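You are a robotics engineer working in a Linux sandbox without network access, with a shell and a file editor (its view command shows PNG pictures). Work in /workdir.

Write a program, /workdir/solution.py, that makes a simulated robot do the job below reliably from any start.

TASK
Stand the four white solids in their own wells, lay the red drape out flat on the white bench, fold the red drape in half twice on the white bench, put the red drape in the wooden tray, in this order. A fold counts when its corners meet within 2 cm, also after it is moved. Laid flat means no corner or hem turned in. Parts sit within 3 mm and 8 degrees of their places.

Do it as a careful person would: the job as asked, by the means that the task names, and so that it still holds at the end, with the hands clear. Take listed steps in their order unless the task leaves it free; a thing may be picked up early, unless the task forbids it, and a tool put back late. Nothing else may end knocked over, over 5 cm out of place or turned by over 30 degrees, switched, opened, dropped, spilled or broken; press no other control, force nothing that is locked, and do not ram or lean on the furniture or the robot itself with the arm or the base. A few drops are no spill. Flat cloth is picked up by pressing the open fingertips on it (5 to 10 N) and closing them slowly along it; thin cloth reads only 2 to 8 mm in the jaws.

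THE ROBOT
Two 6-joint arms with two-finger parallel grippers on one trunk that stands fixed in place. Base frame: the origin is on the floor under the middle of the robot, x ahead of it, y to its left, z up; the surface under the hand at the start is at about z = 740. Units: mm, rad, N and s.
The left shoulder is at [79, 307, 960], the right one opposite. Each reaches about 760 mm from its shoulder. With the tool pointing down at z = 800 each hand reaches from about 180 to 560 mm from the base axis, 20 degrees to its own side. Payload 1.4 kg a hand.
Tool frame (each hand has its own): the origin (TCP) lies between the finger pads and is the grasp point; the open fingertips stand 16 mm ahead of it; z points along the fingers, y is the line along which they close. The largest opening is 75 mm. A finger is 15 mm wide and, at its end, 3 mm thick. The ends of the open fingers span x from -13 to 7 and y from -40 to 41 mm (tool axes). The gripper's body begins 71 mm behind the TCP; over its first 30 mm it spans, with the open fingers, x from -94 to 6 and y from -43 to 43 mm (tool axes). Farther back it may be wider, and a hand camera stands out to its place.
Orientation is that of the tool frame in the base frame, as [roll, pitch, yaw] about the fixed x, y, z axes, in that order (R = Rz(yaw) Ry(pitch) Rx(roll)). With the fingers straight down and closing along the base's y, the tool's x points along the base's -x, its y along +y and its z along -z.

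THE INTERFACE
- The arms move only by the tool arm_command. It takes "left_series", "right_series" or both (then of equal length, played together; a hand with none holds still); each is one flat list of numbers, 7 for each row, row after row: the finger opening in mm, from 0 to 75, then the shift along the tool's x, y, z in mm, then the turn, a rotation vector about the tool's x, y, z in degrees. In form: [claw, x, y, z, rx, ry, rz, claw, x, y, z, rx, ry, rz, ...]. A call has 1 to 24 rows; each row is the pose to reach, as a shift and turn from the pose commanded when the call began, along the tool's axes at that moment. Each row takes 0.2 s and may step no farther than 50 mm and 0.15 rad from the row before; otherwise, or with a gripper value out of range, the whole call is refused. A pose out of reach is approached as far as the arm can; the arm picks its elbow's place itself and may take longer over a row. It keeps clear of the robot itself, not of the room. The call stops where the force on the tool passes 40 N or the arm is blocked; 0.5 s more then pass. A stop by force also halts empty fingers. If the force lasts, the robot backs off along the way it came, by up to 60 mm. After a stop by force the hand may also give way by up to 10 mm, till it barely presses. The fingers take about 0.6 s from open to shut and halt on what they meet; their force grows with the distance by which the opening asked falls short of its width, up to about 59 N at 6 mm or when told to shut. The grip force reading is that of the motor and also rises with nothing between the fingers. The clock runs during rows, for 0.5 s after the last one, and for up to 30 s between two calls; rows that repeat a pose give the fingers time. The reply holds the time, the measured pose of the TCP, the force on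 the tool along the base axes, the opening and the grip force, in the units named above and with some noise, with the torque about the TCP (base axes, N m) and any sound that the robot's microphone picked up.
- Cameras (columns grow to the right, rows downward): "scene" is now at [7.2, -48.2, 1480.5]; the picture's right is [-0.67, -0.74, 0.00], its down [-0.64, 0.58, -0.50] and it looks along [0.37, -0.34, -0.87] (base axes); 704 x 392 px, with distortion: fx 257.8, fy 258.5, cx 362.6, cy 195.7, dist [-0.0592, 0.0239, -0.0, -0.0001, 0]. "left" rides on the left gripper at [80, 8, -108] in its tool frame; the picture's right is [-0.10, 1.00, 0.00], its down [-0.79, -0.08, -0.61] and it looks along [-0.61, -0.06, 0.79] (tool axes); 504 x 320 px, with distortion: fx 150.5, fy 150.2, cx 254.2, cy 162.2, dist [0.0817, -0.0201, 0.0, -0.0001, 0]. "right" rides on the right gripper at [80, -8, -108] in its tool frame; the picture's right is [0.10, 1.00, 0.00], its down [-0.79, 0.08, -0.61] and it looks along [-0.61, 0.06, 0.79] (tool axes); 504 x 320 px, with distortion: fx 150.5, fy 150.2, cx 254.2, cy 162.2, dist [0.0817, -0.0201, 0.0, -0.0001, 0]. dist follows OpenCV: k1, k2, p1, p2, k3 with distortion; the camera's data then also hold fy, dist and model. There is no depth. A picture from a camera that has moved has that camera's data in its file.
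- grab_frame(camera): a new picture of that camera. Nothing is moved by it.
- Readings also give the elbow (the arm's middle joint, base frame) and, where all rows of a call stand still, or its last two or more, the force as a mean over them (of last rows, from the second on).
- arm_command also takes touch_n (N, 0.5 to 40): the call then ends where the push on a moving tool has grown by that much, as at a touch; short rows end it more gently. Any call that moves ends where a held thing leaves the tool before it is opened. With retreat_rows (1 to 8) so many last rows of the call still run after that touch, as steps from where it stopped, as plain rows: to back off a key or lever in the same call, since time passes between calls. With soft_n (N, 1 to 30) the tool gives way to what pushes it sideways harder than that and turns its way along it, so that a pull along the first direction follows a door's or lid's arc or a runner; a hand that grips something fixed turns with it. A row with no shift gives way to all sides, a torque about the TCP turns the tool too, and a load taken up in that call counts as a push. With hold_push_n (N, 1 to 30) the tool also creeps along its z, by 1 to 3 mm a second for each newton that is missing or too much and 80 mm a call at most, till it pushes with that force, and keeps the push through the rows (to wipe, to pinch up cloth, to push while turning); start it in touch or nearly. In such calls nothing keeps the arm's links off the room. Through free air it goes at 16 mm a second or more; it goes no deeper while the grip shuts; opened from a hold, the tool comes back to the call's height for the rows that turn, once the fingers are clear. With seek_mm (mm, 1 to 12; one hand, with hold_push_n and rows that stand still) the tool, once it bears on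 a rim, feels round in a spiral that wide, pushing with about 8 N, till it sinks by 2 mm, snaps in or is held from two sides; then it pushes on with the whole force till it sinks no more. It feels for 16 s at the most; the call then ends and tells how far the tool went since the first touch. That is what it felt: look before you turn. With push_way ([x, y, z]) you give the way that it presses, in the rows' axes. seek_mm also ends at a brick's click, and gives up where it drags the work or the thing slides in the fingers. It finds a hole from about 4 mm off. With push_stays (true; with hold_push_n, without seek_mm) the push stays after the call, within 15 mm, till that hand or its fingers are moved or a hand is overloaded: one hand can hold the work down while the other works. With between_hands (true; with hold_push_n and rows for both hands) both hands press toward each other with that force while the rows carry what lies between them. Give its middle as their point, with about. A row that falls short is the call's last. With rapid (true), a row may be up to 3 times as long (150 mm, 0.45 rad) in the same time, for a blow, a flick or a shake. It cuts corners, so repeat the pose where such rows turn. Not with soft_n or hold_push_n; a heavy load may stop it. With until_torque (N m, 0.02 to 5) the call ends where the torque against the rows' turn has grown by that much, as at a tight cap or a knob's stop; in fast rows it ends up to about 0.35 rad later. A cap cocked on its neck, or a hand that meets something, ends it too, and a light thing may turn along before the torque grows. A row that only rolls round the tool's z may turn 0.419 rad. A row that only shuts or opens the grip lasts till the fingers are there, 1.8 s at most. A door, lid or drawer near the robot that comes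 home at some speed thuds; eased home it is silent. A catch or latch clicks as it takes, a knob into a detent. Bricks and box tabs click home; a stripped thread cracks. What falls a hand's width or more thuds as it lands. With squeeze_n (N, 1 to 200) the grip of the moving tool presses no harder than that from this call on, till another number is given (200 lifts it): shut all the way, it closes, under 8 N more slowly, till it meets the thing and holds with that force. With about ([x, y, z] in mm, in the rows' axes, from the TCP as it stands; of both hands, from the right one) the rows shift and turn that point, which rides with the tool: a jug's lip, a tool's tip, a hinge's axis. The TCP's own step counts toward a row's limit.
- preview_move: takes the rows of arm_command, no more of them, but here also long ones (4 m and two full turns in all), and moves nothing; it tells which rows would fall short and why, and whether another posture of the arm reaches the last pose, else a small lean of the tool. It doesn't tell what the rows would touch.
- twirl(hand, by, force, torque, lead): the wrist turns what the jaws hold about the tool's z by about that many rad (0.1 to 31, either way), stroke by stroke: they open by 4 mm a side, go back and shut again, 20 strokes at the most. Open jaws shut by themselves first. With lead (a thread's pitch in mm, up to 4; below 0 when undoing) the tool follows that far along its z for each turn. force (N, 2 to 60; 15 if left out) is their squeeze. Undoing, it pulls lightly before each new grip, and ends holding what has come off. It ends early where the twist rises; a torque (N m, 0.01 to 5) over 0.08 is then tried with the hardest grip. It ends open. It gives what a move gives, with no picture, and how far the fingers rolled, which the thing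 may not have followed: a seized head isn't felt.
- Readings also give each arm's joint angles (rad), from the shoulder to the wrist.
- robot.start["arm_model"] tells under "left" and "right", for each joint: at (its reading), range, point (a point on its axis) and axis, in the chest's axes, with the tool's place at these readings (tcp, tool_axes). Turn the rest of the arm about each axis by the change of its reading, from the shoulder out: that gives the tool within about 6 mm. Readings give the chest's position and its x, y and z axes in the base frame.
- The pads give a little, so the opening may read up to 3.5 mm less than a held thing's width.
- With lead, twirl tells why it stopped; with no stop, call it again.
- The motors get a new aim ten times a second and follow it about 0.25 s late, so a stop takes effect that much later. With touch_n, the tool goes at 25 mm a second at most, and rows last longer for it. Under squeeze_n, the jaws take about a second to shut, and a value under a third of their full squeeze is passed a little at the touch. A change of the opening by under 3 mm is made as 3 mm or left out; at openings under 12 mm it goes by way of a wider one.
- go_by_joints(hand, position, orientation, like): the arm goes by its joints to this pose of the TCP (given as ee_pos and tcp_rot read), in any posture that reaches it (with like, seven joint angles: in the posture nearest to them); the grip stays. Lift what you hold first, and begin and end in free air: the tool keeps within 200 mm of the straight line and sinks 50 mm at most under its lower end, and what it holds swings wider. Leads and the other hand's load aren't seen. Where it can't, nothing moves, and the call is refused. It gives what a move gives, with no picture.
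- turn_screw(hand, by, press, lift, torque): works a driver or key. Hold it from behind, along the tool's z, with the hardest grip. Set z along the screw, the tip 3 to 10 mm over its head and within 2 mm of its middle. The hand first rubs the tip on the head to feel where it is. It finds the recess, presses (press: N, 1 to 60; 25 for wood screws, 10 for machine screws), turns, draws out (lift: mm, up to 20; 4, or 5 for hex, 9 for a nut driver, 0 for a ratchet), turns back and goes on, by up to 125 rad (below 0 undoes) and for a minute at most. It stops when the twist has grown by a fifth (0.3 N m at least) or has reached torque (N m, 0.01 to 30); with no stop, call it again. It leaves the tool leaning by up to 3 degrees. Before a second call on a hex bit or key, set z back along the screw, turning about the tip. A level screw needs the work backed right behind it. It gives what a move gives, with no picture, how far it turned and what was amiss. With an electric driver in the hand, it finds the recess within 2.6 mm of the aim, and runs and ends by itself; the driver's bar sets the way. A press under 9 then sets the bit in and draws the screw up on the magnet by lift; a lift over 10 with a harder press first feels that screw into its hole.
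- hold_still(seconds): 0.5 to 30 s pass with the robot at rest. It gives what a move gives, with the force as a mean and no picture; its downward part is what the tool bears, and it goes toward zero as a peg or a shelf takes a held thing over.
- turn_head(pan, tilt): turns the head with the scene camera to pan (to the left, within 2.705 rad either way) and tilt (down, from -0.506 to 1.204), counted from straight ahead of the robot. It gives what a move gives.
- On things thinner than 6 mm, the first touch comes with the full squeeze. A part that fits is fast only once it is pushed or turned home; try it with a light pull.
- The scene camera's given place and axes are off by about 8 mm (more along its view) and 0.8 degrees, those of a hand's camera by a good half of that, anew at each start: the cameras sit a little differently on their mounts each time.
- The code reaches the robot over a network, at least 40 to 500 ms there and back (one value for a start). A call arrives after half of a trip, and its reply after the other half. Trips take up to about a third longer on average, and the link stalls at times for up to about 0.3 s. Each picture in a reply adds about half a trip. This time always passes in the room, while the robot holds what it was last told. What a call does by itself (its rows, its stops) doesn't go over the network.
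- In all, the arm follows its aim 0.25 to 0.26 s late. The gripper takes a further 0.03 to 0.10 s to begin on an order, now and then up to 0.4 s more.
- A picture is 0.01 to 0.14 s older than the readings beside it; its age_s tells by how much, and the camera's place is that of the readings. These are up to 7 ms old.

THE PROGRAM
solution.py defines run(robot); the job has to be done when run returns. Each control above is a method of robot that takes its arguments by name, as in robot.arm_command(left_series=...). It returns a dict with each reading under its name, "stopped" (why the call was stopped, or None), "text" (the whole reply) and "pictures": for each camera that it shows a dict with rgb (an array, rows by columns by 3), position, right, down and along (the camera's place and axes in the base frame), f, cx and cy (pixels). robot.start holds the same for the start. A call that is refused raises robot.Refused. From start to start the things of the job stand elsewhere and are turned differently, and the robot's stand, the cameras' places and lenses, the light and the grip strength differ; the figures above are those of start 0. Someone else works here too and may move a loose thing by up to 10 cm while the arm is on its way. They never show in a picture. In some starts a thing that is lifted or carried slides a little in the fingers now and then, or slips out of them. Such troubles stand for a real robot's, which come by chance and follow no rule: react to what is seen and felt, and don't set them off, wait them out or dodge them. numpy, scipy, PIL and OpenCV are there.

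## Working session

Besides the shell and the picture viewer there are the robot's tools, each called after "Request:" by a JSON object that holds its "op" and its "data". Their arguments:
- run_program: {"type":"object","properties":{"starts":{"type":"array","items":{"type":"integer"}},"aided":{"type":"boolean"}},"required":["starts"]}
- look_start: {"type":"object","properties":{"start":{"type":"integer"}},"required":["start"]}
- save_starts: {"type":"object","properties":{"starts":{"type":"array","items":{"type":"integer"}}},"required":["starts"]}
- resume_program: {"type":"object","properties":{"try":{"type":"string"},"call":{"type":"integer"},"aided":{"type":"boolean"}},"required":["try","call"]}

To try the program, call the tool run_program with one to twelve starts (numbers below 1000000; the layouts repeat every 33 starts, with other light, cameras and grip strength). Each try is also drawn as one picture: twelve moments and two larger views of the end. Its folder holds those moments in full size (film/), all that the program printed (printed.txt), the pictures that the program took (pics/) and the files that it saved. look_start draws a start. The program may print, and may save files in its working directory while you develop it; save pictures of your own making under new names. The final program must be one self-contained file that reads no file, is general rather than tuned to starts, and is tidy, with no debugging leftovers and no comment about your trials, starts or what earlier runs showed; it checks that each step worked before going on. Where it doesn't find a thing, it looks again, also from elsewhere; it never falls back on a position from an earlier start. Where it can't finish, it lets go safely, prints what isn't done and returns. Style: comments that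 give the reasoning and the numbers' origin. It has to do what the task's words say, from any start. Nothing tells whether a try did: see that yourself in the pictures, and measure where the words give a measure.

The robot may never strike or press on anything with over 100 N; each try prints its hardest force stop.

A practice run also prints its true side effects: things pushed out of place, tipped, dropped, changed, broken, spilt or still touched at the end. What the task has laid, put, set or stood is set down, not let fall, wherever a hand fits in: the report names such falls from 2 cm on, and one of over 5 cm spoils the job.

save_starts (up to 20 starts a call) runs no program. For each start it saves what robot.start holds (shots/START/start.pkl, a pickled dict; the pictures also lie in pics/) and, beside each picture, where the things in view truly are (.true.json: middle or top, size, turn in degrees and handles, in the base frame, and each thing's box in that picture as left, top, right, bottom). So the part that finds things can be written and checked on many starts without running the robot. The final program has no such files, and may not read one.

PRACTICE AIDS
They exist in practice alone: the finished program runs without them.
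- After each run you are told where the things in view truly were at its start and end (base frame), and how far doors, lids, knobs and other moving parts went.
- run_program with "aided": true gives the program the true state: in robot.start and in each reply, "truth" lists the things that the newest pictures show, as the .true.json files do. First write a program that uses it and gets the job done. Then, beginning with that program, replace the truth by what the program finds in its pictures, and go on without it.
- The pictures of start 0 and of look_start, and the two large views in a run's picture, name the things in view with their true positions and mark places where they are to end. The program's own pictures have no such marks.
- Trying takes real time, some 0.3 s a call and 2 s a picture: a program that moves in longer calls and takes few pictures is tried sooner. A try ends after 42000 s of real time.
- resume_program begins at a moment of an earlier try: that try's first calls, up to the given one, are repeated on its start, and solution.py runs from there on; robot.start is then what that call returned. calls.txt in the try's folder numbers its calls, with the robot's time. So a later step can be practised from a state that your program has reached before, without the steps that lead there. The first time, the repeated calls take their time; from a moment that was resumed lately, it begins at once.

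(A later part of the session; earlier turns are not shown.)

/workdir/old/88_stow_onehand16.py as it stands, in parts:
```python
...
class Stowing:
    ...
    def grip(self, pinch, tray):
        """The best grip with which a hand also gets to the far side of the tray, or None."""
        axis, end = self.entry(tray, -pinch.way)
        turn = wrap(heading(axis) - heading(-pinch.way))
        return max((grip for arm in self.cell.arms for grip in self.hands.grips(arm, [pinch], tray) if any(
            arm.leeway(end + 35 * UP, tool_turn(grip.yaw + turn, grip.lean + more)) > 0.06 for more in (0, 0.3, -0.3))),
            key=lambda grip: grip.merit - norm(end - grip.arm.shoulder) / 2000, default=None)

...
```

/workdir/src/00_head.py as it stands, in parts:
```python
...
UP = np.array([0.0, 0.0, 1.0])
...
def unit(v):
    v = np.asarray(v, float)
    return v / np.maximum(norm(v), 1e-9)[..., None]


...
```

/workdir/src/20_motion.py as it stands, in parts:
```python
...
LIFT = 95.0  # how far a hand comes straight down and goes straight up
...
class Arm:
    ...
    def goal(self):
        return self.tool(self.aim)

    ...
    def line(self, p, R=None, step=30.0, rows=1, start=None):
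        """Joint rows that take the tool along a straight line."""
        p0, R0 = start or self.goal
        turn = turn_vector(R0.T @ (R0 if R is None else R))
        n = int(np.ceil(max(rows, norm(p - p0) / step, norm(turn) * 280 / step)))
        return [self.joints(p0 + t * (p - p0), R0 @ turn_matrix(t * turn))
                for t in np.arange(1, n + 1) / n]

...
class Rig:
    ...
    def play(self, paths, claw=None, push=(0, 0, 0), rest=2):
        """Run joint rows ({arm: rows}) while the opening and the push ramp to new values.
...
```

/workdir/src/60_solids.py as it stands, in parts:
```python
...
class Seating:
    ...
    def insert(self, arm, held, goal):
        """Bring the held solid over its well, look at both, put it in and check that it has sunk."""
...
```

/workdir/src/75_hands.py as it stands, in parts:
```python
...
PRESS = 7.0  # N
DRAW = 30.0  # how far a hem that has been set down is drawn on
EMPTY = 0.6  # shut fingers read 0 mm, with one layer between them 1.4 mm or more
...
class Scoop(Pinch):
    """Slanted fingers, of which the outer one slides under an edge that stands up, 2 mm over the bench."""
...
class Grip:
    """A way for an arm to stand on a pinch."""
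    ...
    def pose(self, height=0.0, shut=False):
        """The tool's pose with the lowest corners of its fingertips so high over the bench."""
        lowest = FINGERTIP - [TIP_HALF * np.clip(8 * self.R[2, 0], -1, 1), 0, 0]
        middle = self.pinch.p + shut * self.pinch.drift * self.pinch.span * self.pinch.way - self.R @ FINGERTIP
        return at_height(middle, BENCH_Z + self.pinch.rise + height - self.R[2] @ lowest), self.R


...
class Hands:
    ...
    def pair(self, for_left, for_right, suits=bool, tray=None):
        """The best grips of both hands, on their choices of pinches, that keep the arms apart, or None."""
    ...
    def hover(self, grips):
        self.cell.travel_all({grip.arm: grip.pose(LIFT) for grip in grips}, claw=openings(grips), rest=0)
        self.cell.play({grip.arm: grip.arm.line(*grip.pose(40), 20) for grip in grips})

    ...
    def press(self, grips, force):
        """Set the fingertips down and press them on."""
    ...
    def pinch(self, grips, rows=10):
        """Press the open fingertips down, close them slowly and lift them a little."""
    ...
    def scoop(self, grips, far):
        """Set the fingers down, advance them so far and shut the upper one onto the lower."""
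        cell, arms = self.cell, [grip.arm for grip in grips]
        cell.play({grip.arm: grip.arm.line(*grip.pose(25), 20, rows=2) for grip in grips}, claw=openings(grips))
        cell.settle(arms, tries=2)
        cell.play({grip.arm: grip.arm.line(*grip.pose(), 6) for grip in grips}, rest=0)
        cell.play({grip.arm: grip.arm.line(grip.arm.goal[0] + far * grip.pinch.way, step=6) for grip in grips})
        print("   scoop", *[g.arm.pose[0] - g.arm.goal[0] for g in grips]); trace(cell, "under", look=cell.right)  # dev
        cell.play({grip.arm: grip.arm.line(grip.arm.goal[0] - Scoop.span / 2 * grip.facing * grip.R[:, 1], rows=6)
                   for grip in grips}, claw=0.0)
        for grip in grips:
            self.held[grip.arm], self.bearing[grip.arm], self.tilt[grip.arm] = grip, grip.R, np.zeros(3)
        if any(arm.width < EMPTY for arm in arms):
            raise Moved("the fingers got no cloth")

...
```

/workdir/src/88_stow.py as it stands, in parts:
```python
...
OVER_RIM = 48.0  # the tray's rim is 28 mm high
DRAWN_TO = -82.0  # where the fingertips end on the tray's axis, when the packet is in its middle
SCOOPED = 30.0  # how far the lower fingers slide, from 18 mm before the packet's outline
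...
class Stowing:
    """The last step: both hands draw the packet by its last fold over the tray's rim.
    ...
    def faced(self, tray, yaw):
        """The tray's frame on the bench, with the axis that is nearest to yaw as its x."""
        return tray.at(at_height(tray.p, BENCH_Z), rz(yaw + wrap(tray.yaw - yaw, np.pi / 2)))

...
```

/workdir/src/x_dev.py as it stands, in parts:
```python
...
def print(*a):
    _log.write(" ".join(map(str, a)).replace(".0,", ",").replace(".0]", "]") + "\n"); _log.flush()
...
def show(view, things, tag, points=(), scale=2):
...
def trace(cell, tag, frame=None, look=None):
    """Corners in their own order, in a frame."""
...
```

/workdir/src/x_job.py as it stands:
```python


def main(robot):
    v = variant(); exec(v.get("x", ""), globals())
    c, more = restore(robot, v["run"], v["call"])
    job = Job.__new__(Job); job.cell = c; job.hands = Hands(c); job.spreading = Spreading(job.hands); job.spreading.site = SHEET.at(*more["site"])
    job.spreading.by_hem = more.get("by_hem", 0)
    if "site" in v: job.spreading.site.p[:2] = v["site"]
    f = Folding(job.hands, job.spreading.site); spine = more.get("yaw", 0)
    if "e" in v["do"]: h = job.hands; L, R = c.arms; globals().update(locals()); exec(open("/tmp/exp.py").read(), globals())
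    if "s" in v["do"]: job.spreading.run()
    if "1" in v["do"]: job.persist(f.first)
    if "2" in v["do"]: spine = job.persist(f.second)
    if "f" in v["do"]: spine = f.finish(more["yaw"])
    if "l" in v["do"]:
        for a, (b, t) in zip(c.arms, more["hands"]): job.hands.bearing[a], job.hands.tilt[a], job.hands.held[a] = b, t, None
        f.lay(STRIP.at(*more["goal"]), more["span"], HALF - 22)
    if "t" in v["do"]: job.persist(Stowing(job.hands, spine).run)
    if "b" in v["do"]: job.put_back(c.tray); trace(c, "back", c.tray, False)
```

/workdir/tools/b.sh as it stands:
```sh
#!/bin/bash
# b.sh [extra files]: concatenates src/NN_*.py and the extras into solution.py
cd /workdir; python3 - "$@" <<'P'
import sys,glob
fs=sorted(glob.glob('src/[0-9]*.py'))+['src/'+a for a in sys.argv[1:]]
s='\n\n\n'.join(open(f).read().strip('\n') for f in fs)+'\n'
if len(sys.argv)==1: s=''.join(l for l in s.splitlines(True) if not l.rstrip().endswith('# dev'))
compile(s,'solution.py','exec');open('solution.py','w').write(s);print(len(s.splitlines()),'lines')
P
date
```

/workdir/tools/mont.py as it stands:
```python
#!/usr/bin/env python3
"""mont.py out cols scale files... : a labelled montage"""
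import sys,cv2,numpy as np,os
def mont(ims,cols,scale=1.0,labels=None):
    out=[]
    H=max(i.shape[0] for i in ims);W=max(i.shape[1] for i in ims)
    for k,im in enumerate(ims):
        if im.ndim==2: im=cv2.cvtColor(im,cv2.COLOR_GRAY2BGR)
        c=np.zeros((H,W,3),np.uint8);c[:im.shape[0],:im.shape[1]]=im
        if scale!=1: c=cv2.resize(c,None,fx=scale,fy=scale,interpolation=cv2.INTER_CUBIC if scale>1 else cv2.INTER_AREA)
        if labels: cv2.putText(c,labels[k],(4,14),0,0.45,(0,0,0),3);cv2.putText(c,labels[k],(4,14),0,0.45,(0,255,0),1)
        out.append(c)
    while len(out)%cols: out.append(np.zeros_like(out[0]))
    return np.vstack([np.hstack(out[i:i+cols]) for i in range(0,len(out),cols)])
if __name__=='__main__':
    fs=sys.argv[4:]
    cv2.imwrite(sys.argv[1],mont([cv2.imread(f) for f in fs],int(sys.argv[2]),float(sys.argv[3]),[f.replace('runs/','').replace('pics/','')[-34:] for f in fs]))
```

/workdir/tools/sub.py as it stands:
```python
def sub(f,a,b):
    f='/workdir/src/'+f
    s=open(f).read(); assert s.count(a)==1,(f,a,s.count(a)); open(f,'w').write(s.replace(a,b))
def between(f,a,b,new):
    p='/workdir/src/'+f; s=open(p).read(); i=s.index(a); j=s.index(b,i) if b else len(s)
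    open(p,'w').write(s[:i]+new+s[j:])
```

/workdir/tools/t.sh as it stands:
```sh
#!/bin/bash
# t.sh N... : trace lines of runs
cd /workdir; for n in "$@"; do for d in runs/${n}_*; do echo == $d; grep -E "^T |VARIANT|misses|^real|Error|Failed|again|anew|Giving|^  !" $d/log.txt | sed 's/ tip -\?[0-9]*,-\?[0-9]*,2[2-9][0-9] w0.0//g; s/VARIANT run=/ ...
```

```bash
cd /workdir && cat runs/128_start5/log.txt | cut -c1-200; ls runs/128_start5/*.jpg
```

```text
VARIANT run="119_start5",call=271,do="tb"
   refind holder 0.88 vs truth [-0.3  3.2  2.1] tilt 0/0
   refind tray 0.88 None
   quad [348.2  17. ] len [194.5 192.8 195.2 196.8] blunt [ 4.6 11.7  2.7  3.7] waves [2.2 3.9 3.5 1.7] area 0.242
T stow x 331,327,320,329 y -137,-128,-127,-134 z 1,3,1,1 top 25 WORST 14
   beyond 465 ahead 34 aside 3 turn -0.77
   berth [ 330. -150.] [622.7 -98.4] 10
   agreement 0.99 right [322.   43.2] [45.  0.] 0.45 Spread
   slid [-3.   2.7  0. ] [-10.2  -3.3   6.2] [0.2 0.5 0.5]
   refind holder 0.88 vs truth [-0.3  3.2  2.1] tilt 0/0
   refind tray 0.88 vs truth [-3.   1.7  1.6] tilt 0/0
   quad [619.7 -91.2] len [189.3 193.2 186.7 195.8] blunt [ 4.1 10.4  4.6  6.3] waves [1.9 7.1 4.6 4.8] area 0.237
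shift tray [  8.4 170. ] 16 0.95 right [-137.  -35.   -2.] 5.0 0 call 287
   refind tray 0.85 vs truth [-0.6 -6.5  0.9] tilt 0/0
   width 4.7
   refind tray 0.84 vs truth [-0.9 -4.1  0.8] tilt 0/0
   refind holder 0.88 vs truth [-0.3  3.3  2.1] tilt 0/0
   refind tray 0.90 vs truth [-2.1  2.   1.7] tilt 0/0
   quad [619.7 -90.7] len [189.6 193.5 187.  195.6] blunt [ 4.4 10.7  4.3  5.6] waves [2.4 7.  4.4 4.7] area 0.237
T stow x 393,384,379,389 y -96,-92,-97,-95 z 1,3,1,1 top 24 WORST 14
   beyond 393 ahead -2 aside 4 turn 0.02
   agreement 0.99 left [533.  -26.3] [-80.  20.] 0.39 Scoop
   agreement 0.98 right [ 559.9 -178.4] [-80. -20.] 0.36 Scoop
T over x 393,384,379,389 y -96,-92,-97,-95 z 1,3,1,1 top 24 tip 186,85,46 w38.8 WORST 14
   scoop [-2.1  0.6  0.2] [ 0.5  0.2 -0.2]
T under x 397,388,383,393 y -96,-92,-98,-96 z 1,3,1,1 top 31 tip 229,84,15 w38.8 tip 231,-72,14 w38.8 WORST 14
T clasped x 391,372,382,392 y -93,-92,-95,-92 z 3,4,1,1 top 35 tip 220,80,14 w2.8 tip 221,-71,14 w3.7 WORST 19
T lifted x 353,335,345,354 y -96,-94,-97,-96 z 3,4,1,1 top 61 tip 194,80,40 w2.8 tip 193,-69,39 w3.7 WORST 19
   lack 0.01 [ 1. 46. -4. -2. 16.  6.]
T drawn x 87,69,92,87 y -89,-89,-85,-89 z 9,8,6,6 top 52 tip -81,70,31 w2.8 tip -78,-78,26 w3.7 WORST 23
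   lack 0.05 [ 1. 50. -5. -3. 25. 10.]
   lack 0.06 [-20.  68.   8.  -7.  19.   4.]
   refind holder 0.88 vs truth [-0.3  3.2  2.1] tilt 0/0
   refind tray 0.89 vs truth [-2.2  2.1  1.8] tilt 0/0
   quad [ 310.8 -148.4] len [193.3 188.  198.1 197. ] blunt [2.1 4.7 5.3 4.9] waves [6.5 1.7 2.4 0.6] area 0.244
T stow x 84,66,89,85 y -79,-81,-76,-80 z 9,8,6,6 top 29 WORST 22
   beyond 125 ahead -317 aside 2 turn 0.16
   refind holder 0.88 vs truth [-0.3  3.2  2.1] tilt 0/0
   refind tray 0.90 vs truth [-2.3  2.   1.8] tilt 0/0
shift tray [-13.6  43.5] -16 0.96 right [-137.  -35.   -2.] 5.0 0 call 326
   refind tray 0.84 vs truth [-0.1 -3.9  0.7] tilt 0/0
   width 4.7
   refind tray 0.84 vs truth [-0.1 -3.9  0.5] tilt 0/0
T back x -80,-81,-76,-79 y -84,-66,-88,-84 z -6,-7,-9,-9 top 29 WORST 22
real 301
runs/128_start5/dbg_272_stow.jpg
runs/128_start5/dbg_301_stow.jpg
runs/128_start5/dbg_307_over.jpg
runs/128_start5/dbg_313_under.jpg
runs/128_start5/dbg_315_clasped.jpg
runs/128_start5/dbg_317_lifted.jpg
runs/128_start5/dbg_320_drawn.jpg
runs/128_start5/dbg_325_stow.jpg
```

```bash
cd /workdir && python3 tools/mont.py v/m.png 2 0.7 runs/128_start5/dbg_30[17]*.jpg runs/128_start5/dbg_31*.jpg runs/128_start5/dbg_32*.jpg
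```

```text
(no output)
```

View /workdir/v/m.png

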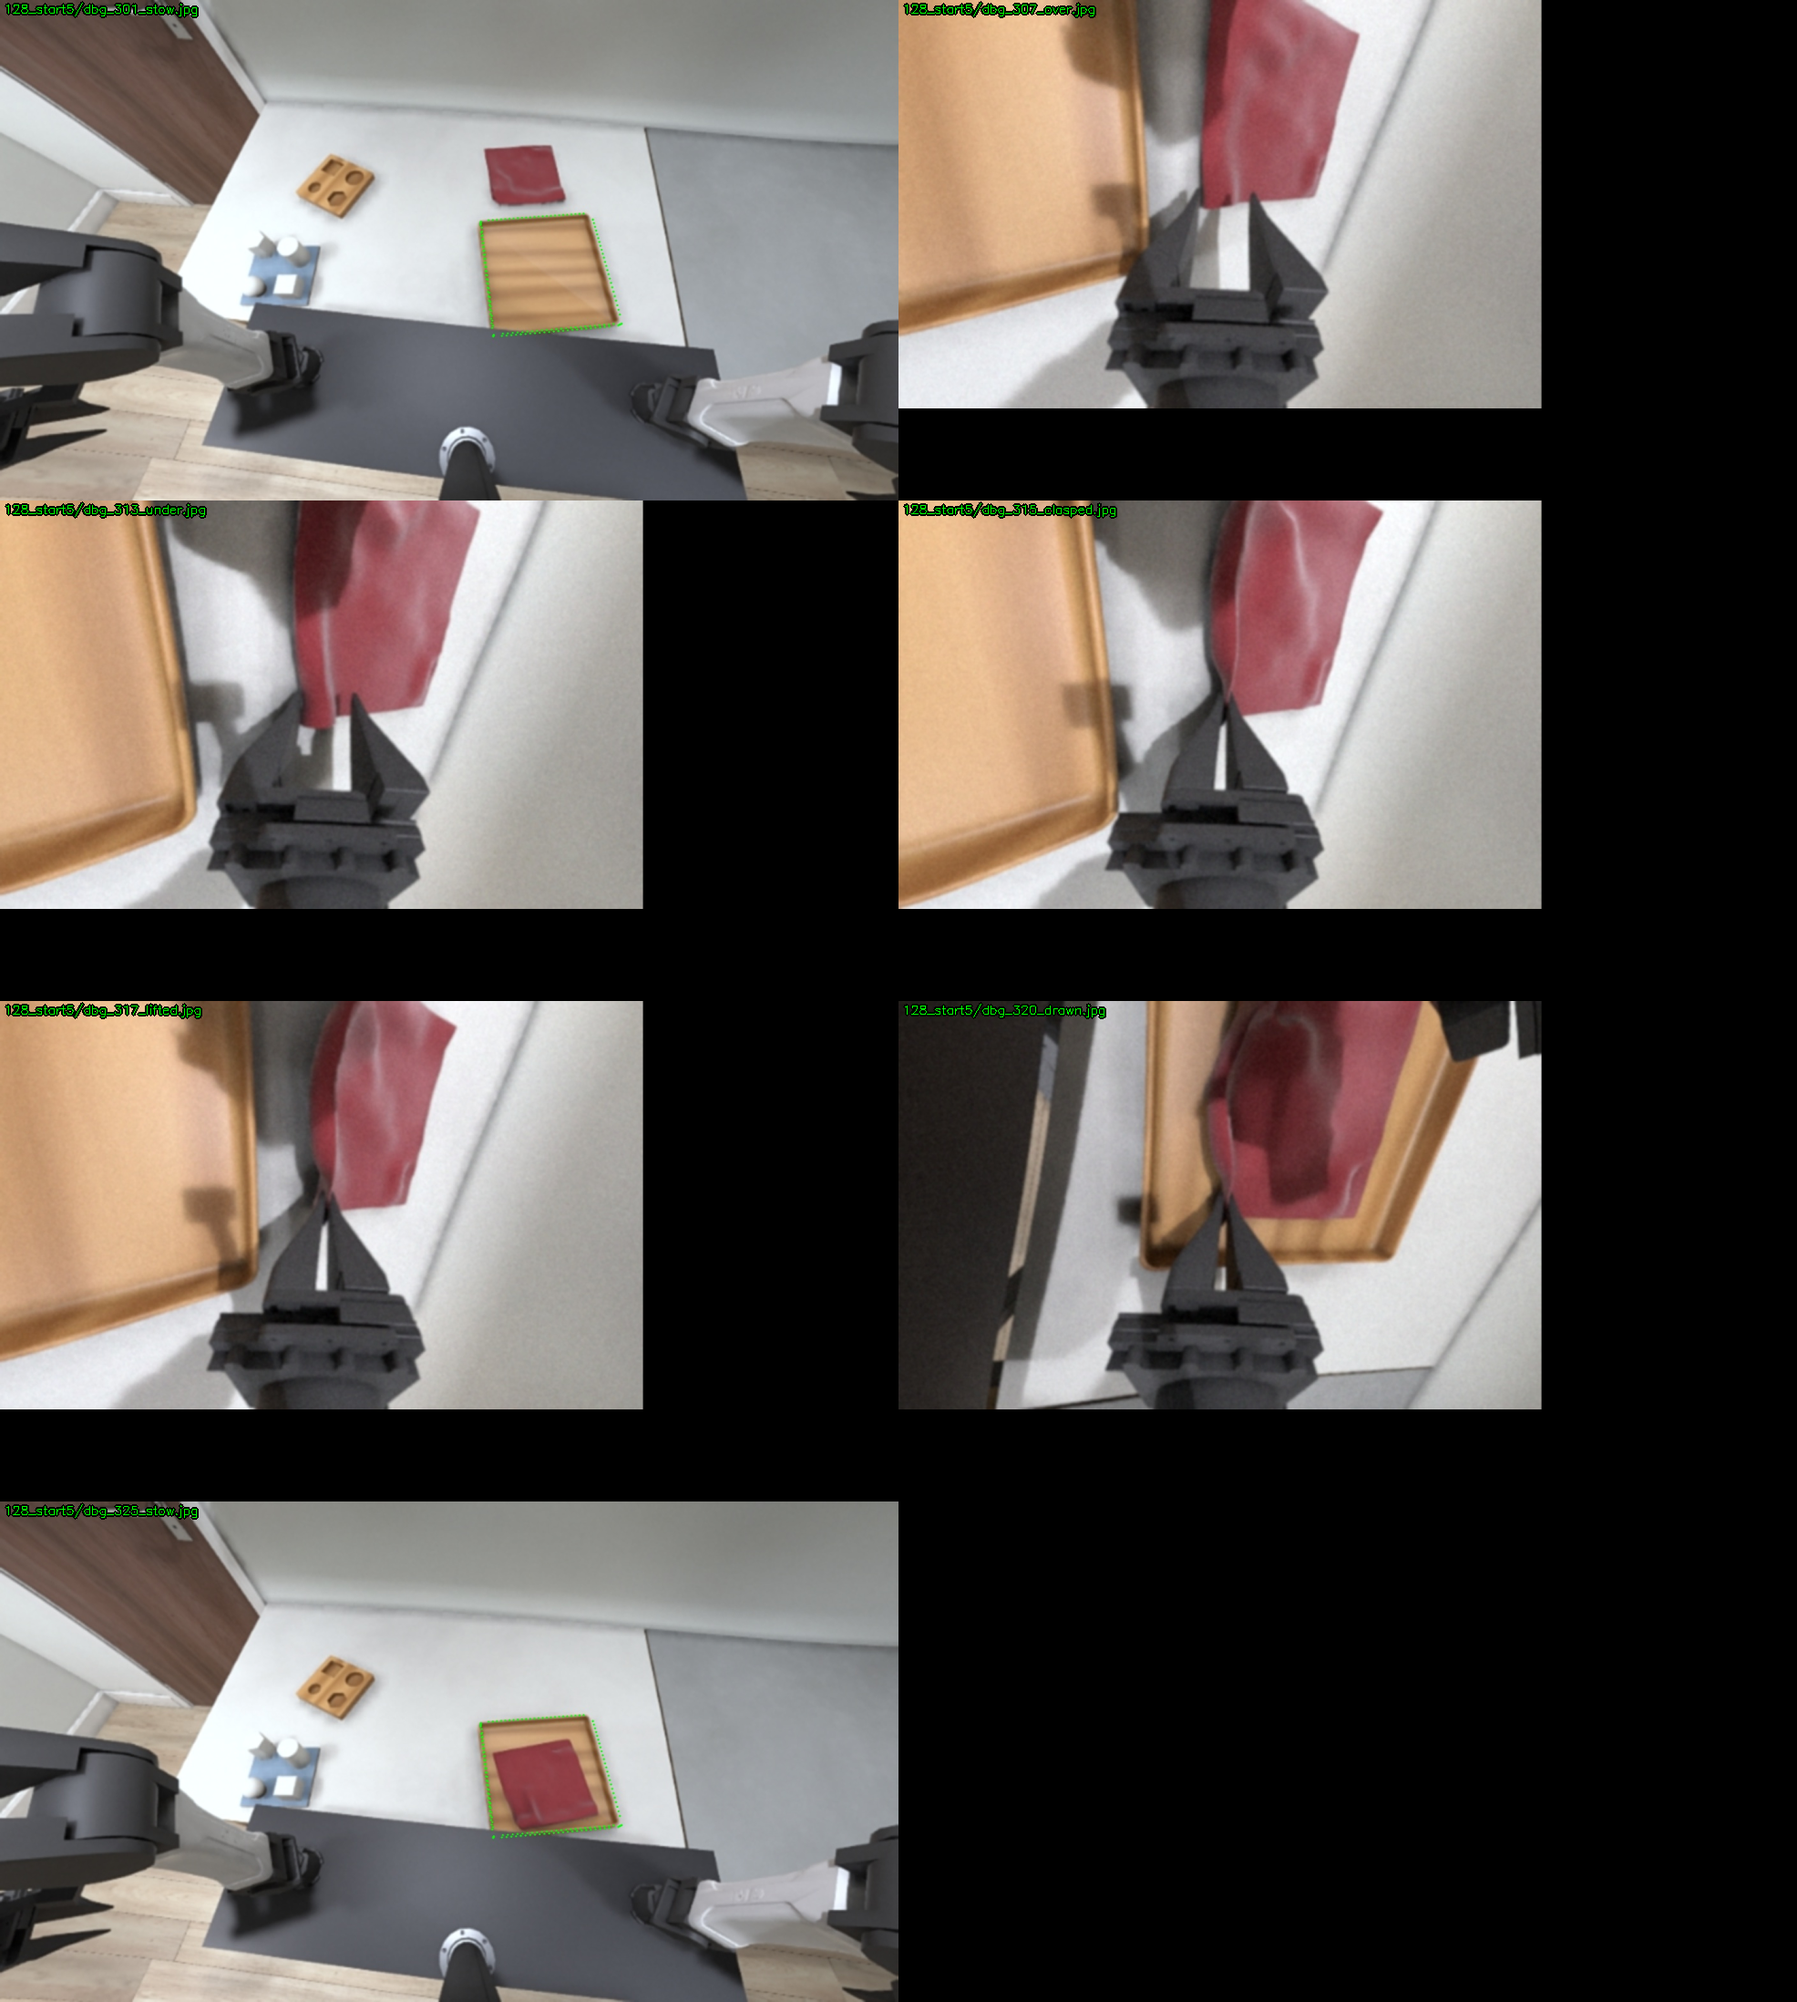

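```bash
cd /workdir
cat src/20_motion.py | sed -n 1,311p
```

```text
# -------------------------------------------------------------------- motion

# The joints are springs (N m per rad) with dry friction: each comes to rest
# short of its aim by DEAD_BAND, half the width of its hysteresis loop.
STIFFNESS = np.array([80.0, 80.0, 80.0, 10.0, 10.0, 10.0])
DEAD_BAND = np.radians([0.3, 1.45, 1.0, 0.8, 0.65, 0.55])
# Behind the motor, each link trails by the play of its gear.
GEAR_PLAY = np.radians([0.14, 0.08, 0.04, 0.04, 0.07, 0.08])
JITTER = np.radians(0.15)  # the scatter of where a joint comes to rest
ROW_MM, ROW_RAD, CALL_ROWS = 48.0, 0.145, 24  # just inside arm_command's limits
ARMS_APART = 25.0  # each arm may trail its command by some 10 mm
DETOURS = sorted(itertools.product(range(0, 121, 20), range(-60, 121, 20)), key=lambda d: np.hypot(*d))
LIFT = 95.0  # how far a hand comes straight down and goes straight up
CLEAR_Z = BENCH_Z + 115  # a hand above this passes over everything on the bench


def spread_over(knots, count, way=None):
    """So many even steps through knots that lie so far along a way; the first knot is left out."""
    way = np.arange(len(knots)) if way is None else way
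    return np.array([np.interp(np.linspace(0, way[-1], count + 1)[1:], way, k) for k in np.transpose(knots)]).T


class Arm:
    """One arm: what it was told, what it reads, and how its readings err."""

    def __init__(self, hand, reading):
        self.hand, self.shoulder = hand, SHOULDER[hand]
        self.ahead = inverse(hand, self.shoulder + [300, 0, -100], tool_turn(0))
        self.set_error(np.zeros(12))
        self.wall = level(0), 1000.0  # the way to the wall behind the bench and its distance, once they are known
        self.update(reading)
        self.told, self.claw = self.read, OPEN  # the pose that the next rows count from
        self.forget_aim()

    def forget_aim(self):
        self.drag = np.zeros(6)  # the way that each joint last moved, -1 to 1
        self.aim = self.q        # the true joint angles that are aimed at
        self.push = np.zeros(3)  # the force that the tool is asked to exert
        self.trim = np.zeros(6)  # what settling has added to the command

    def set_error(self, error):
        """Six joint offsets, then a shift and a turn of the whole arm.

        The shift is counted at a tool ahead of the shoulder, where it is least.
        """
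        self.error, self.offset, self.turn = error, error[:6], turn_matrix(error[9:])
        read, true = (forward(self.hand, self.ahead + d)[0] for d in (0, self.offset))
        self.shift = read + error[6:9] - self.turn @ true

    def tool(self, q):
        """The true pose of the tool at true joint angles."""
        p, R = forward(self.hand, q)
        return self.turn @ p + self.shift, self.turn @ R

    def joints(self, p, R):
        return inverse(self.hand, (p - self.shift) @ self.turn, self.turn.T @ R)

    def update(self, reading):
        turn = Rotation.from_euler("xyz", reading[self.hand + "_tcp_rot"]).as_matrix()
        self.read = (np.array(reading[self.hand + "_ee_pos"], float), turn)
        self.width = float(reading[self.hand + "_width"])
        self.force = np.array(reading[self.hand + "_contact_force"], float)

    @property
    def q(self):
        return inverse(self.hand, *self.read) + self.offset - GEAR_PLAY * self.drag

    @property
    def pose(self):
        return self.tool(self.q)

    @property
    def goal(self):
        return self.tool(self.aim)

    def leeways(self, p, R):
        """About the radians left to the joint stops, to singular elbow, wrist and shoulder, to robot, wall and bench."""
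        q = self.joints(p, R)
        short = norm(self.tool(q)[0] - p) if q[2] <= ELBOW_STRAIGHT else 0.0
        centres, radii = p + OPEN_HAND[:, :3] @ R.T, OPEN_HAND[:, 3]
        # Within 0.35 rad of a straight elbow, its friction alone reads as 40 N and stops the arm.
        return np.append(np.minimum(q - self.offset - Q_LOW, Q_HIGH + self.offset - q),
                         [0.5 * (q[2] - ELBOW_STRAIGHT - 0.35) - short / 100, 1.25 - abs(q[4] - np.pi / 2),
                          (norm((p - R @ HAND - self.shoulder)[:2]) - 45) / 300,
                          (body_gap(self.hand, q - self.offset) - 10) / 150,
                          (self.wall[1] - centres @ self.wall[0] - radii).min() / 200,
                          (centres[:, 2] - radii - BENCH_Z)[BEHIND_FINGERS].min() / 70])

    def leeway(self, p, R):
        return self.leeways(p, R).min()

    def line(self, p, R=None, step=30.0, rows=1, start=None):
        """Joint rows that take the tool along a straight line."""
        p0, R0 = start or self.goal
        turn = turn_vector(R0.T @ (R0 if R is None else R))
        n = int(np.ceil(max(rows, norm(p - p0) / step, norm(turn) * 280 / step)))
        return [self.joints(p0 + t * (p - p0), R0 @ turn_matrix(t * turn))
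                for t in np.arange(1, n + 1) / n]

    def swing(self, p, R, floor=CLEAR_Z, step=40.0):
        """Joint rows to a pose: by the joints, but over floor and round the robot itself."""
        def cleared(q):
            place, turn = self.tool(q)
            lowest = (place[2] + OPEN_HAND[:, :3] @ turn[2] - OPEN_HAND[:, 3]).min()
            place = place + max(0.0, floor - lowest) * UP
            out = level(heading(place - self.shoulder))
            for rise, away in DETOURS:
                if self.leeway(place + rise * UP + away * out, turn) > enough:
                    return self.joints(place + rise * UP + away * out, turn)
            return q

        enough = min(0.08, self.leeway(p, R), self.leeway(*self.goal)) - 0.01
        end = self.joints(p, R)
        knots = np.array([self.aim, *map(cleared, np.linspace(self.aim, end, 25)), end])
        poses = [self.tool(q) for q in knots]
        way = np.cumsum([0] + [max(norm(b[0] - a[0]), 300 * norm(turn_vector(a[1].T @ b[1])), 1e-3)
                               for a, b in zip(poses, poses[1:])])
        self.trim = np.zeros(6)
        return spread_over(knots, int(np.ceil(way[-1] / step)), way)

    def order(self, q, push):
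        """The pose to command so that the joints come to q and the tool exerts push."""
        self.drag = np.clip(self.drag + (q - self.aim) / 0.002, -1, 1)
        self.aim, self.push = q, push
        points, _, p, _ = chain(self.hand, q)
        band = DEAD_BAND.copy()
        # The shoulder's friction grows with its load, so with the wrist's reach.
        band[1] *= 0.55 + 0.45 * norm((points[3] - points[1])[:2]) / 380
        spring = jacobian(self.hand, q)[:3].T @ push / 1000 / STIFFNESS
        told = q - self.offset + self.drag * (band + GEAR_PLAY) + spring + self.trim
        told[2] = max(told[2], ELBOW_STRAIGHT + 0.1)
        return forward(self.hand, np.clip(told, Q_LOW + 0.04, Q_HIGH - 0.04))

    def make_up(self):
        """Add to the command what each joint still lacks, where that is more than its jitter."""
        lack = self.aim - self.q
        matters = abs(lack) > JITTER + GEAR_PLAY
        # A joint that has gone too far must cross its dead band again, and then tends to jump.
        back = matters & (lack * self.drag < 0)
        self.trim += matters * lack - back * np.sign(lack) * 2 * JITTER
        self.drag = np.where(matters, np.sign(lack), self.drag)


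def in_short_rows(tracks):
    """The same tracks, with rows put in wherever a step is longer than arm_command takes."""
    rows = {arm: [arm.told] for arm in tracks}
    for poses in zip(*tracks.values()):
        steps = [(p - old[-1][0], turn_vector(old[-1][1].T @ R), claw)
                 for (p, R, claw), old in zip(poses, rows.values())]
        parts = int(max(max(norm(shift) / ROW_MM, norm(turn) / ROW_RAD) for shift, turn, _ in steps)) + 1
        for (shift, turn, claw), old in zip(steps, rows.values()):
            p, R = old[-1][:2]
            old += [(p + t * shift, R @ turn_matrix(t * turn), claw) for t in np.arange(1, parts + 1) / parts]
    return {arm: old[1:] for arm, old in rows.items()}


class Rig:
    """The robot with its two arms."""

    def __init__(self, robot):
        self.robot = robot
        self.left, self.right = self.arms = [Arm(hand, robot.start) for hand in SIDE]
        self.reply = robot.start

    def note(self, reply):
        self.reply = reply
        for arm in self.arms:
            arm.update(reply)

    def wait(self, seconds):
        self.note(self.robot.hold_still(seconds=seconds))

    def play(self, paths, claw=None, push=(0, 0, 0), rest=2):
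        """Run joint rows ({arm: rows}) while the opening and the push ramp to new values.

        The wrists need two rows of rest to catch up.
        """
        n = max(len(path) for path in paths.values())
        tracks = {arm: [] for arm in paths}
        for arm, path in paths.items():
            claw0, push0 = arm.claw, arm.push
            claw1 = claw0 if claw is None else claw[arm] if isinstance(claw, dict) else claw
            for t, q in zip(np.arange(1, n + 1) / n, spread_over([arm.aim, *path], n)):
                pose = arm.order(q, push0 + t * (np.asarray(push) - push0))
                opening = claw0 + t * (claw1 - claw0)
                # To narrow openings the fingers go by way of a wider one, which would ruck the cloth up.
                tracks[arm].append((*pose, opening * (opening > 13)))
            tracks[arm] += tracks[arm][-1:] * rest
        self.follow(tracks)

    def follow(self, tracks):
        """Command poses ({arm: [(place, turn, opening)]}), call after call.

        A joint that sticks in its dead band can stop a call as blocked, and a change in a pinched
        fold as a lost load. These are worth going on after, as is a joint that grazes its end.
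        """
        stops = 0
        while any(tracks.values()):
            tracks = in_short_rows(tracks)
            done = min(CALL_ROWS, *map(len, tracks.values()))
            series = {}
            for arm, track in tracks.items():
                p0, R0 = arm.told
                series[arm.hand + "_series"] = [
                    float(x) for p, R, claw in track[:done]
                    for x in (np.clip(claw, 0, OPEN), *(R0.T @ (p - p0)), *np.degrees(turn_vector(R0.T @ R)))]
            self.note(self.robot.arm_command(**series))
            short = re.search(".*out of reach.*", self.reply["text"])
            trouble = self.reply["stopped"] or (short and short[0])
            if trouble:
                print("  !", trouble[:150], [a.width for a in tracks])  # dev
                row = re.search(r"row (\d+)", trouble)
                done, stops = min(done, int(row[1])) if row else done, stops + 1 + ("outside" in trouble)
            for arm, track in tracks.items():
                arm.told, arm.claw = track[done - 1][:2], track[done - 1][2]
                if trouble:
                    self.resync(arm)
            if trouble and (stops > 3 or not re.search("blocked|left the|at its end|this posture", trouble)):
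                for arm in tracks:
                    arm.forget_aim()
                raise Stopped(trouble)
            tracks = {arm: track[done - bool(trouble and not short):] for arm, track in tracks.items()}

    def resync(self, arm):
        """Make the commanded pose known again by commanding the present one in the base frame."""
        p, R = arm.told = arm.read
        try:
            self.note(self.robot.go_by_joints(
                hand=arm.hand, position=p.tolist(),
                orientation=Rotation.from_matrix(R).as_euler("xyz").tolist(),
                like=list(self.reply[arm.hand + "_joint angles"])))
        except self.robot.Refused as refusal:
            print("The commanded pose is taken from the reading:", refusal)

    def move(self, arm, p, R=None, step=30.0, **options):
        self.play({arm: arm.line(p, R, step)}, **options)

    def stay(self, arms, rows, **options):
        """Rows in which only the opening or the push changes."""
        self.play({arm: [arm.aim] * rows for arm in arms}, **options)

    def settle(self, arms, within=2.5, tries=3):
        """Correct the command till the tools read within so many mm of their goals."""
        for _ in range(tries):
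            off = [arm for arm in arms if norm(arm.pose[0] - arm.goal[0]) > within]
            if not off:
                return
            for arm in off:
                arm.make_up()
            self.stay(off, 2, rest=0)

    def travel(self, arm, p, R, floor=CLEAR_Z, **options):
        self.travel_all({arm: (p, R)}, floor, **options)

    def travel_all(self, poses, floor=CLEAR_Z, **options):
        """Swing arms to poses ({arm: pose}), bowing outward or one after the other if that keeps them apart."""
        def gaps(rows):
            return np.array([arms_gap(*(dict(zip(rows, row)).get(arm, arm.aim) for arm in self.arms))
                             for row in zip(*rows.values())])

        paths = {arm: [arm.aim, *arm.swing(*pose, floor)] for arm, pose in poses.items()}
        n, choices = max(map(len, paths.values())) - 1, []
        bow = np.outer(np.minimum(1, 2 * np.sin(np.linspace(0, np.pi, n + 1)[1:])), [-1, 0, 0, 0, 0, 0])
        enough = min(ARMS_APART, *gaps({arm: (path[0], path[-1]) for arm, path in paths.items()})) - 2
        for aside, late in itertools.product((0.0, 0.15, 0.3, 0.5, 0.7), (None, *paths)[:2 * len(paths) - 1]):
            rows = {arm: spread_over(path, n) + aside * bow for arm, path in paths.items()}
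            if aside and min(arm.leeway(*arm.tool(q)) for arm in rows for q in rows[arm]) < 0:
                continue
            if late:
                rows = {arm: np.pad(rows[arm], [(n, 0) if arm is late else (0, n), (0, 0)], "edge") for arm in rows}
            choices.append((gaps(rows).min(), rows))
            if choices[-1][0] > enough:
                break
        self.play(max(choices, key=first)[1], **options)

    def let_go(self, arms, claw):
        """Ease the push, open and rise from where the hands truly are."""
        poses = {arm: arm.pose for arm in arms}
        for arm in arms:
            arm.trim = np.zeros(6)
        self.play({arm: arm.line(*pose) for arm, pose in poses.items()}, rest=1)
        self.stay(arms, 3, claw=claw, rest=1)
        self.play({arm: arm.line(p + np.clip(CLEAR_Z + 45 - p[2], 0, LIFT) * UP, step=12)
                   for arm, (p, _) in poses.items()})

    def back_off(self, arms):
        """After a stop: take the hands a little up and toward their shoulders, as far as they go."""
        for arm in arms:
            arm.forget_aim()
            try:
                back = at_height(arm.shoulder - arm.goal[0], 0)
                self.move(arm, arm.goal[0] + (norm(back) - 300) / 5 * unit(back) + 40 * UP, step=20)
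            except Stopped as trouble:
                print(f"The {arm.hand} hand is held up: {trouble}")

    def park(self, arms, tries=4):
        """Swing arms, folded short, to their own sides, out of the scene camera's way."""
        poses = {}
        for arm in arms:
            yaw = -SIDE[arm.hand] * np.radians(118)
            place = arm.shoulder + 210 * level(yaw) + 20 * UP
            if norm(arm.goal[0] - place) > 30:
                poses[arm] = place, tool_turn(yaw)
        try:
            if poses:
                self.travel_all(poses)
        except Stopped:
            if tries == 1:
                raise
            self.back_off(poses)
            self.park(arms, tries - 1)
```

```bash
cd /workdir && python3 - <<'E'
import sys; sys.path.insert(0,'tools')
from sub import *
sub('75_hands.py','grip.arm.goal[0] - Scoop.span / 2 * grip.facing * grip.R[:, 1], rows=6)','grip.arm.goal[0] + CLASP * Scoop.span / 2 * grip.facing * grip.R[:, 1], rows=6)')
sub('75_hands.py','DRAW = 30.0 ','CLASP = -1\nDRAW = 30.0 ')
sub('88_stow.py','DRAWN_TO = -82.0','DRAWN_TO = -66.0')
E
cat > /tmp/exp.py <<'E'
st = Stowing(h, more["yaw"])
class Pin(Pleat): span, rise = 20.0, 7.0
class Pinned(Pleat): span, rise = 74.0, 7.0
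def iron(inside=12, force=3, margin=20):
    quad = st.quad(st.yaw); a, b = quad.corners[1:3]; along = unit(b - a); away = np.cross(UP, along)
    ends = h.pair(*([Pinned(e + margin * w + inside * away, -away)] for e, w in ((a, along), (b, -along))))
    print("ends", ends and [(g.pinch.inner, np.degrees([g.yaw, g.lean])) for g in ends])
    grips = [Grip(g.arm, Pin(g.pinch.inner, g.pinch.way), g.yaw, g.lean) for g in ends]
    h.hover(grips); h.press(grips, force); trace(c, "pinned", look=R)
    c.play({g.arm: g.arm.line(g.pose()[0], rows=10) for g in ends}, push=-force * UP, claw=74.0); trace(c, "ironed", look=R)
    c.play({g.arm: g.arm.line(g.arm.goal[0] + LIFT * UP, step=15) for g in ends}, rest=0)
    quad = st.quad(st.yaw); show(quad.outline.view, [], "end"); trace(c, "end", look=False)
if v.get("pull", 1): st.run()
else: trace(c, "start", st.faced(c.tray, st.yaw), False)
if "iron" in v: iron(**v["iron"])
E
tools/b.sh x_dev.py x_job.py && cat > /tmp/variants <<'E'
run="128_start5",call=301,do="e",x="CLASP=0",iron={}
run="128_start5",call=301,do="e",x="CLASP=1;SCOOPED=22",iron=dict(force=1.5)
E
```

```text
3112 lines
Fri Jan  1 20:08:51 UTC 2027
```

Request:
{"op": "resume_program", "data": {"try": "128_start5", "call": 301, "aided": true}}

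```text
start 5: the program ran to its end; ended at 648 s after 40 calls; force stops 0; side effects: none; picture: runs/129_start5/film.png
truly, at the start (base frame, mm): wooden holder middle [525.0, 409.0, 752.0], turned 157.0 degrees; white cube middle [226.0, 429.0, 770.0], turned -84.0 degrees; white cylinder middle [306.0, 437.0, 783.0], turned -84.0 degrees; white six-sided prism middle [318.0, 531.0, 779.0], turned -72.0 degrees; white ball middle [217.0, 512.0, 774.0], turned -84.0 degrees; red drape middle [380.0, 161.0, 762.0], its own corners [[400.0, 188.0, 740.0], [295.0, 250.0, 741.0], [379.0, 95.0, 741.0], [499.0, 101.0, 743.0]], 23% lying open; white bench top [496.0, 140.0, 740.0], turned 90.0 degrees; drape tray top [319.0, -105.0, 745.0], turned -96.0 degrees; wooden tray middle [319.0, -105.0, 754.0], turned -96.0 degrees; parts board middle [261.0, 475.0, 747.0], turned -84.0 degrees
truly, at the end (base frame, mm): wooden holder middle [525.0, 409.0, 752.0], turned 157.0 degrees; white cube middle [226.0, 429.0, 770.0], turned -84.0 degrees; white cylinder middle [306.0, 437.0, 783.0], turned -84.0 degrees; white six-sided prism middle [318.0, 531.0, 779.0], turned -72.0 degrees; white ball middle [217.0, 512.0, 774.0], turned -84.0 degrees; red drape middle [344.0, -152.0, 748.0], its own corners [[450.0, -230.0, 747.0], [443.0, -226.0, 748.0], [458.0, -223.0, 746.0], [453.0, -227.0, 746.0]], 26% lying open; white bench top [496.0, 140.0, 740.0], turned 90.0 degrees; drape tray top [327.0, -144.0, 745.0], turned -80.0 degrees; parts board middle [261.0, 475.0, 747.0], turned -84.0 degrees
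```

Request:
{"op": "resume_program", "data": {"try": "128_start5", "call": 301, "aided": true}}

```text
start 5: the program ran to its end; ended at 638 s after 40 calls; force stops 0; side effects: none; picture: runs/130_start5/film.png
truly, at the start (base frame, mm): wooden holder middle [525.0, 409.0, 752.0], turned 157.0 degrees; white cube middle [226.0, 429.0, 770.0], turned -84.0 degrees; white cylinder middle [306.0, 437.0, 783.0], turned -84.0 degrees; white six-sided prism middle [318.0, 531.0, 779.0], turned -72.0 degrees; white ball middle [217.0, 512.0, 774.0], turned -84.0 degrees; red drape middle [380.0, 161.0, 762.0], its own corners [[400.0, 188.0, 740.0], [295.0, 250.0, 741.0], [379.0, 95.0, 741.0], [499.0, 101.0, 743.0]], 23% lying open; white bench top [496.0, 140.0, 740.0], turned 90.0 degrees; drape tray top [319.0, -105.0, 745.0], turned -96.0 degrees; wooden tray middle [319.0, -105.0, 754.0], turned -96.0 degrees; parts board middle [261.0, 475.0, 747.0], turned -84.0 degrees
truly, at the end (base frame, mm): wooden holder middle [525.0, 409.0, 752.0], turned 157.0 degrees; white cube middle [226.0, 429.0, 770.0], turned -84.0 degrees; white cylinder middle [306.0, 437.0, 783.0], turned -84.0 degrees; white six-sided prism middle [318.0, 531.0, 779.0], turned -72.0 degrees; white ball middle [217.0, 512.0, 774.0], turned -84.0 degrees; red drape middle [338.0, -146.0, 749.0], its own corners [[451.0, -208.0, 748.0], [438.0, -209.0, 749.0], [457.0, -202.0, 746.0], [454.0, -206.0, 746.0]], 24% lying open; white bench top [496.0, 140.0, 740.0], turned 90.0 degrees; drape tray top [328.0, -143.0, 745.0], turned -80.0 degrees; parts board middle [261.0, 475.0, 747.0], turned -84.0 degrees
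```

```bash
cd /workdir && tools/t.sh 129 130; grep -h -A8 Traceback runs/129*/log.txt runs/130*/log.txt | tail -20
```

```text
== runs/129_start5
"128_start5",call=301,do="e",x="CLASP=0",iron={}
T stow x 393,384,379,389 y -96,-92,-97,-95 z 1,3,1,1 top 24 WORST 14
T over x 393,384,379,389 y -96,-92,-97,-95 z 1,3,1,1 top 24 tip 186,85,46 w38.8 WORST 14
T under x 398,389,384,394 y -96,-92,-98,-96 z 1,3,1,1 top 32 tip 233,83,18 w38.8 tip 232,-70,15 w38.8 WORST 14
T clasped x 394,385,391,402 y -99,-95,-97,-96 z 2,4,1,1 top 36 tip 234,81,18 w2.2 tip 235,-69,16 w4.0 WORST 17
T lifted x 344,336,345,353 y -102,-97,-100,-99 z 2,4,1,1 top 62 tip 197,82,44 w2.2 tip 193,-71,38 w3.1 WORST 17
T drawn x 100,89,110,104 y -100,-96,-94,-97 z 7,9,6,6 top 53 tip -62,68,34 w2.2 tip -58,-77,30 w3.1 WORST 21
T stow x 100,89,110,104 y -99,-95,-93,-96 z 7,9,6,6 top 30 WORST 21
T pinned x 99,88,109,103 y -99,-95,-93,-97 z 7,9,6,6 top 27 tip -61,67,9 w20.1 tip -62,-81,9 w20.1 WORST 21
T ironed x 102,97,111,107 y -103,-98,-97,-101 z 7,8,6,6 top 24 tip -41,63,9 w73.5 tip -37,-81,9 w74.4 WORST 14
T end x 103,97,112,107 y -103,-98,-98,-101 z 7,8,6,6 top 29 WORST 15
real 313
== runs/130_start5
"128_start5",call=301,do="e",x="CLASP=1;SCOOPED=22",iron=dict(force=1.5)
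T stow x 393,384,379,389 y -96,-92,-97,-95 z 1,3,1,1 top 24 WORST 14
T over x 393,384,379,389 y -96,-92,-97,-95 z 1,3,1,1 top 24 tip 186,85,46 w38.8 WORST 14
T under x 393,384,379,389 y -96,-92,-97,-95 z 1,3,1,1 top 30 tip 224,83,14 w38.8 tip 222,-72,14 w38.8 WORST 14
T clasped x 401,390,390,401 y -95,-91,-96,-94 z 1,3,1,1 top 47 tip 240,82,25 w2.5 tip 239,-72,25 w3.7 WORST 12
T lifted x 348,338,344,354 y -98,-94,-99,-98 z 3,4,1,1 top 62 tip 196,80,41 w2.5 tip 192,-73,37 w3.7 WORST 17
T drawn x 97,85,107,103 y -96,-91,-92,-95 z 8,9,6,6 top 54 tip -64,69,31 w2.5 tip -63,-77,27 w3.7 WORST 22
T stow x 97,85,106,102 y -96,-91,-90,-95 z 8,9,6,6 top 33 WORST 21
T pinned x 97,84,106,102 y -96,-92,-90,-95 z 8,8,6,6 top 29 tip -65,67,9 w19.5 tip -75,-78,9 w20.1 WORST 22
T ironed x 108,95,115,111 y -82,-81,-77,-81 z 8,9,6,6 top 37 tip -43,61,10 w73.8 tip -48,-78,10 w74.1 WORST 20
T end x 108,95,115,111 y -82,-80,-77,-80 z 8,9,6,6 top 33 WORST 20
real 184
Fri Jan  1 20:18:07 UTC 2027
```

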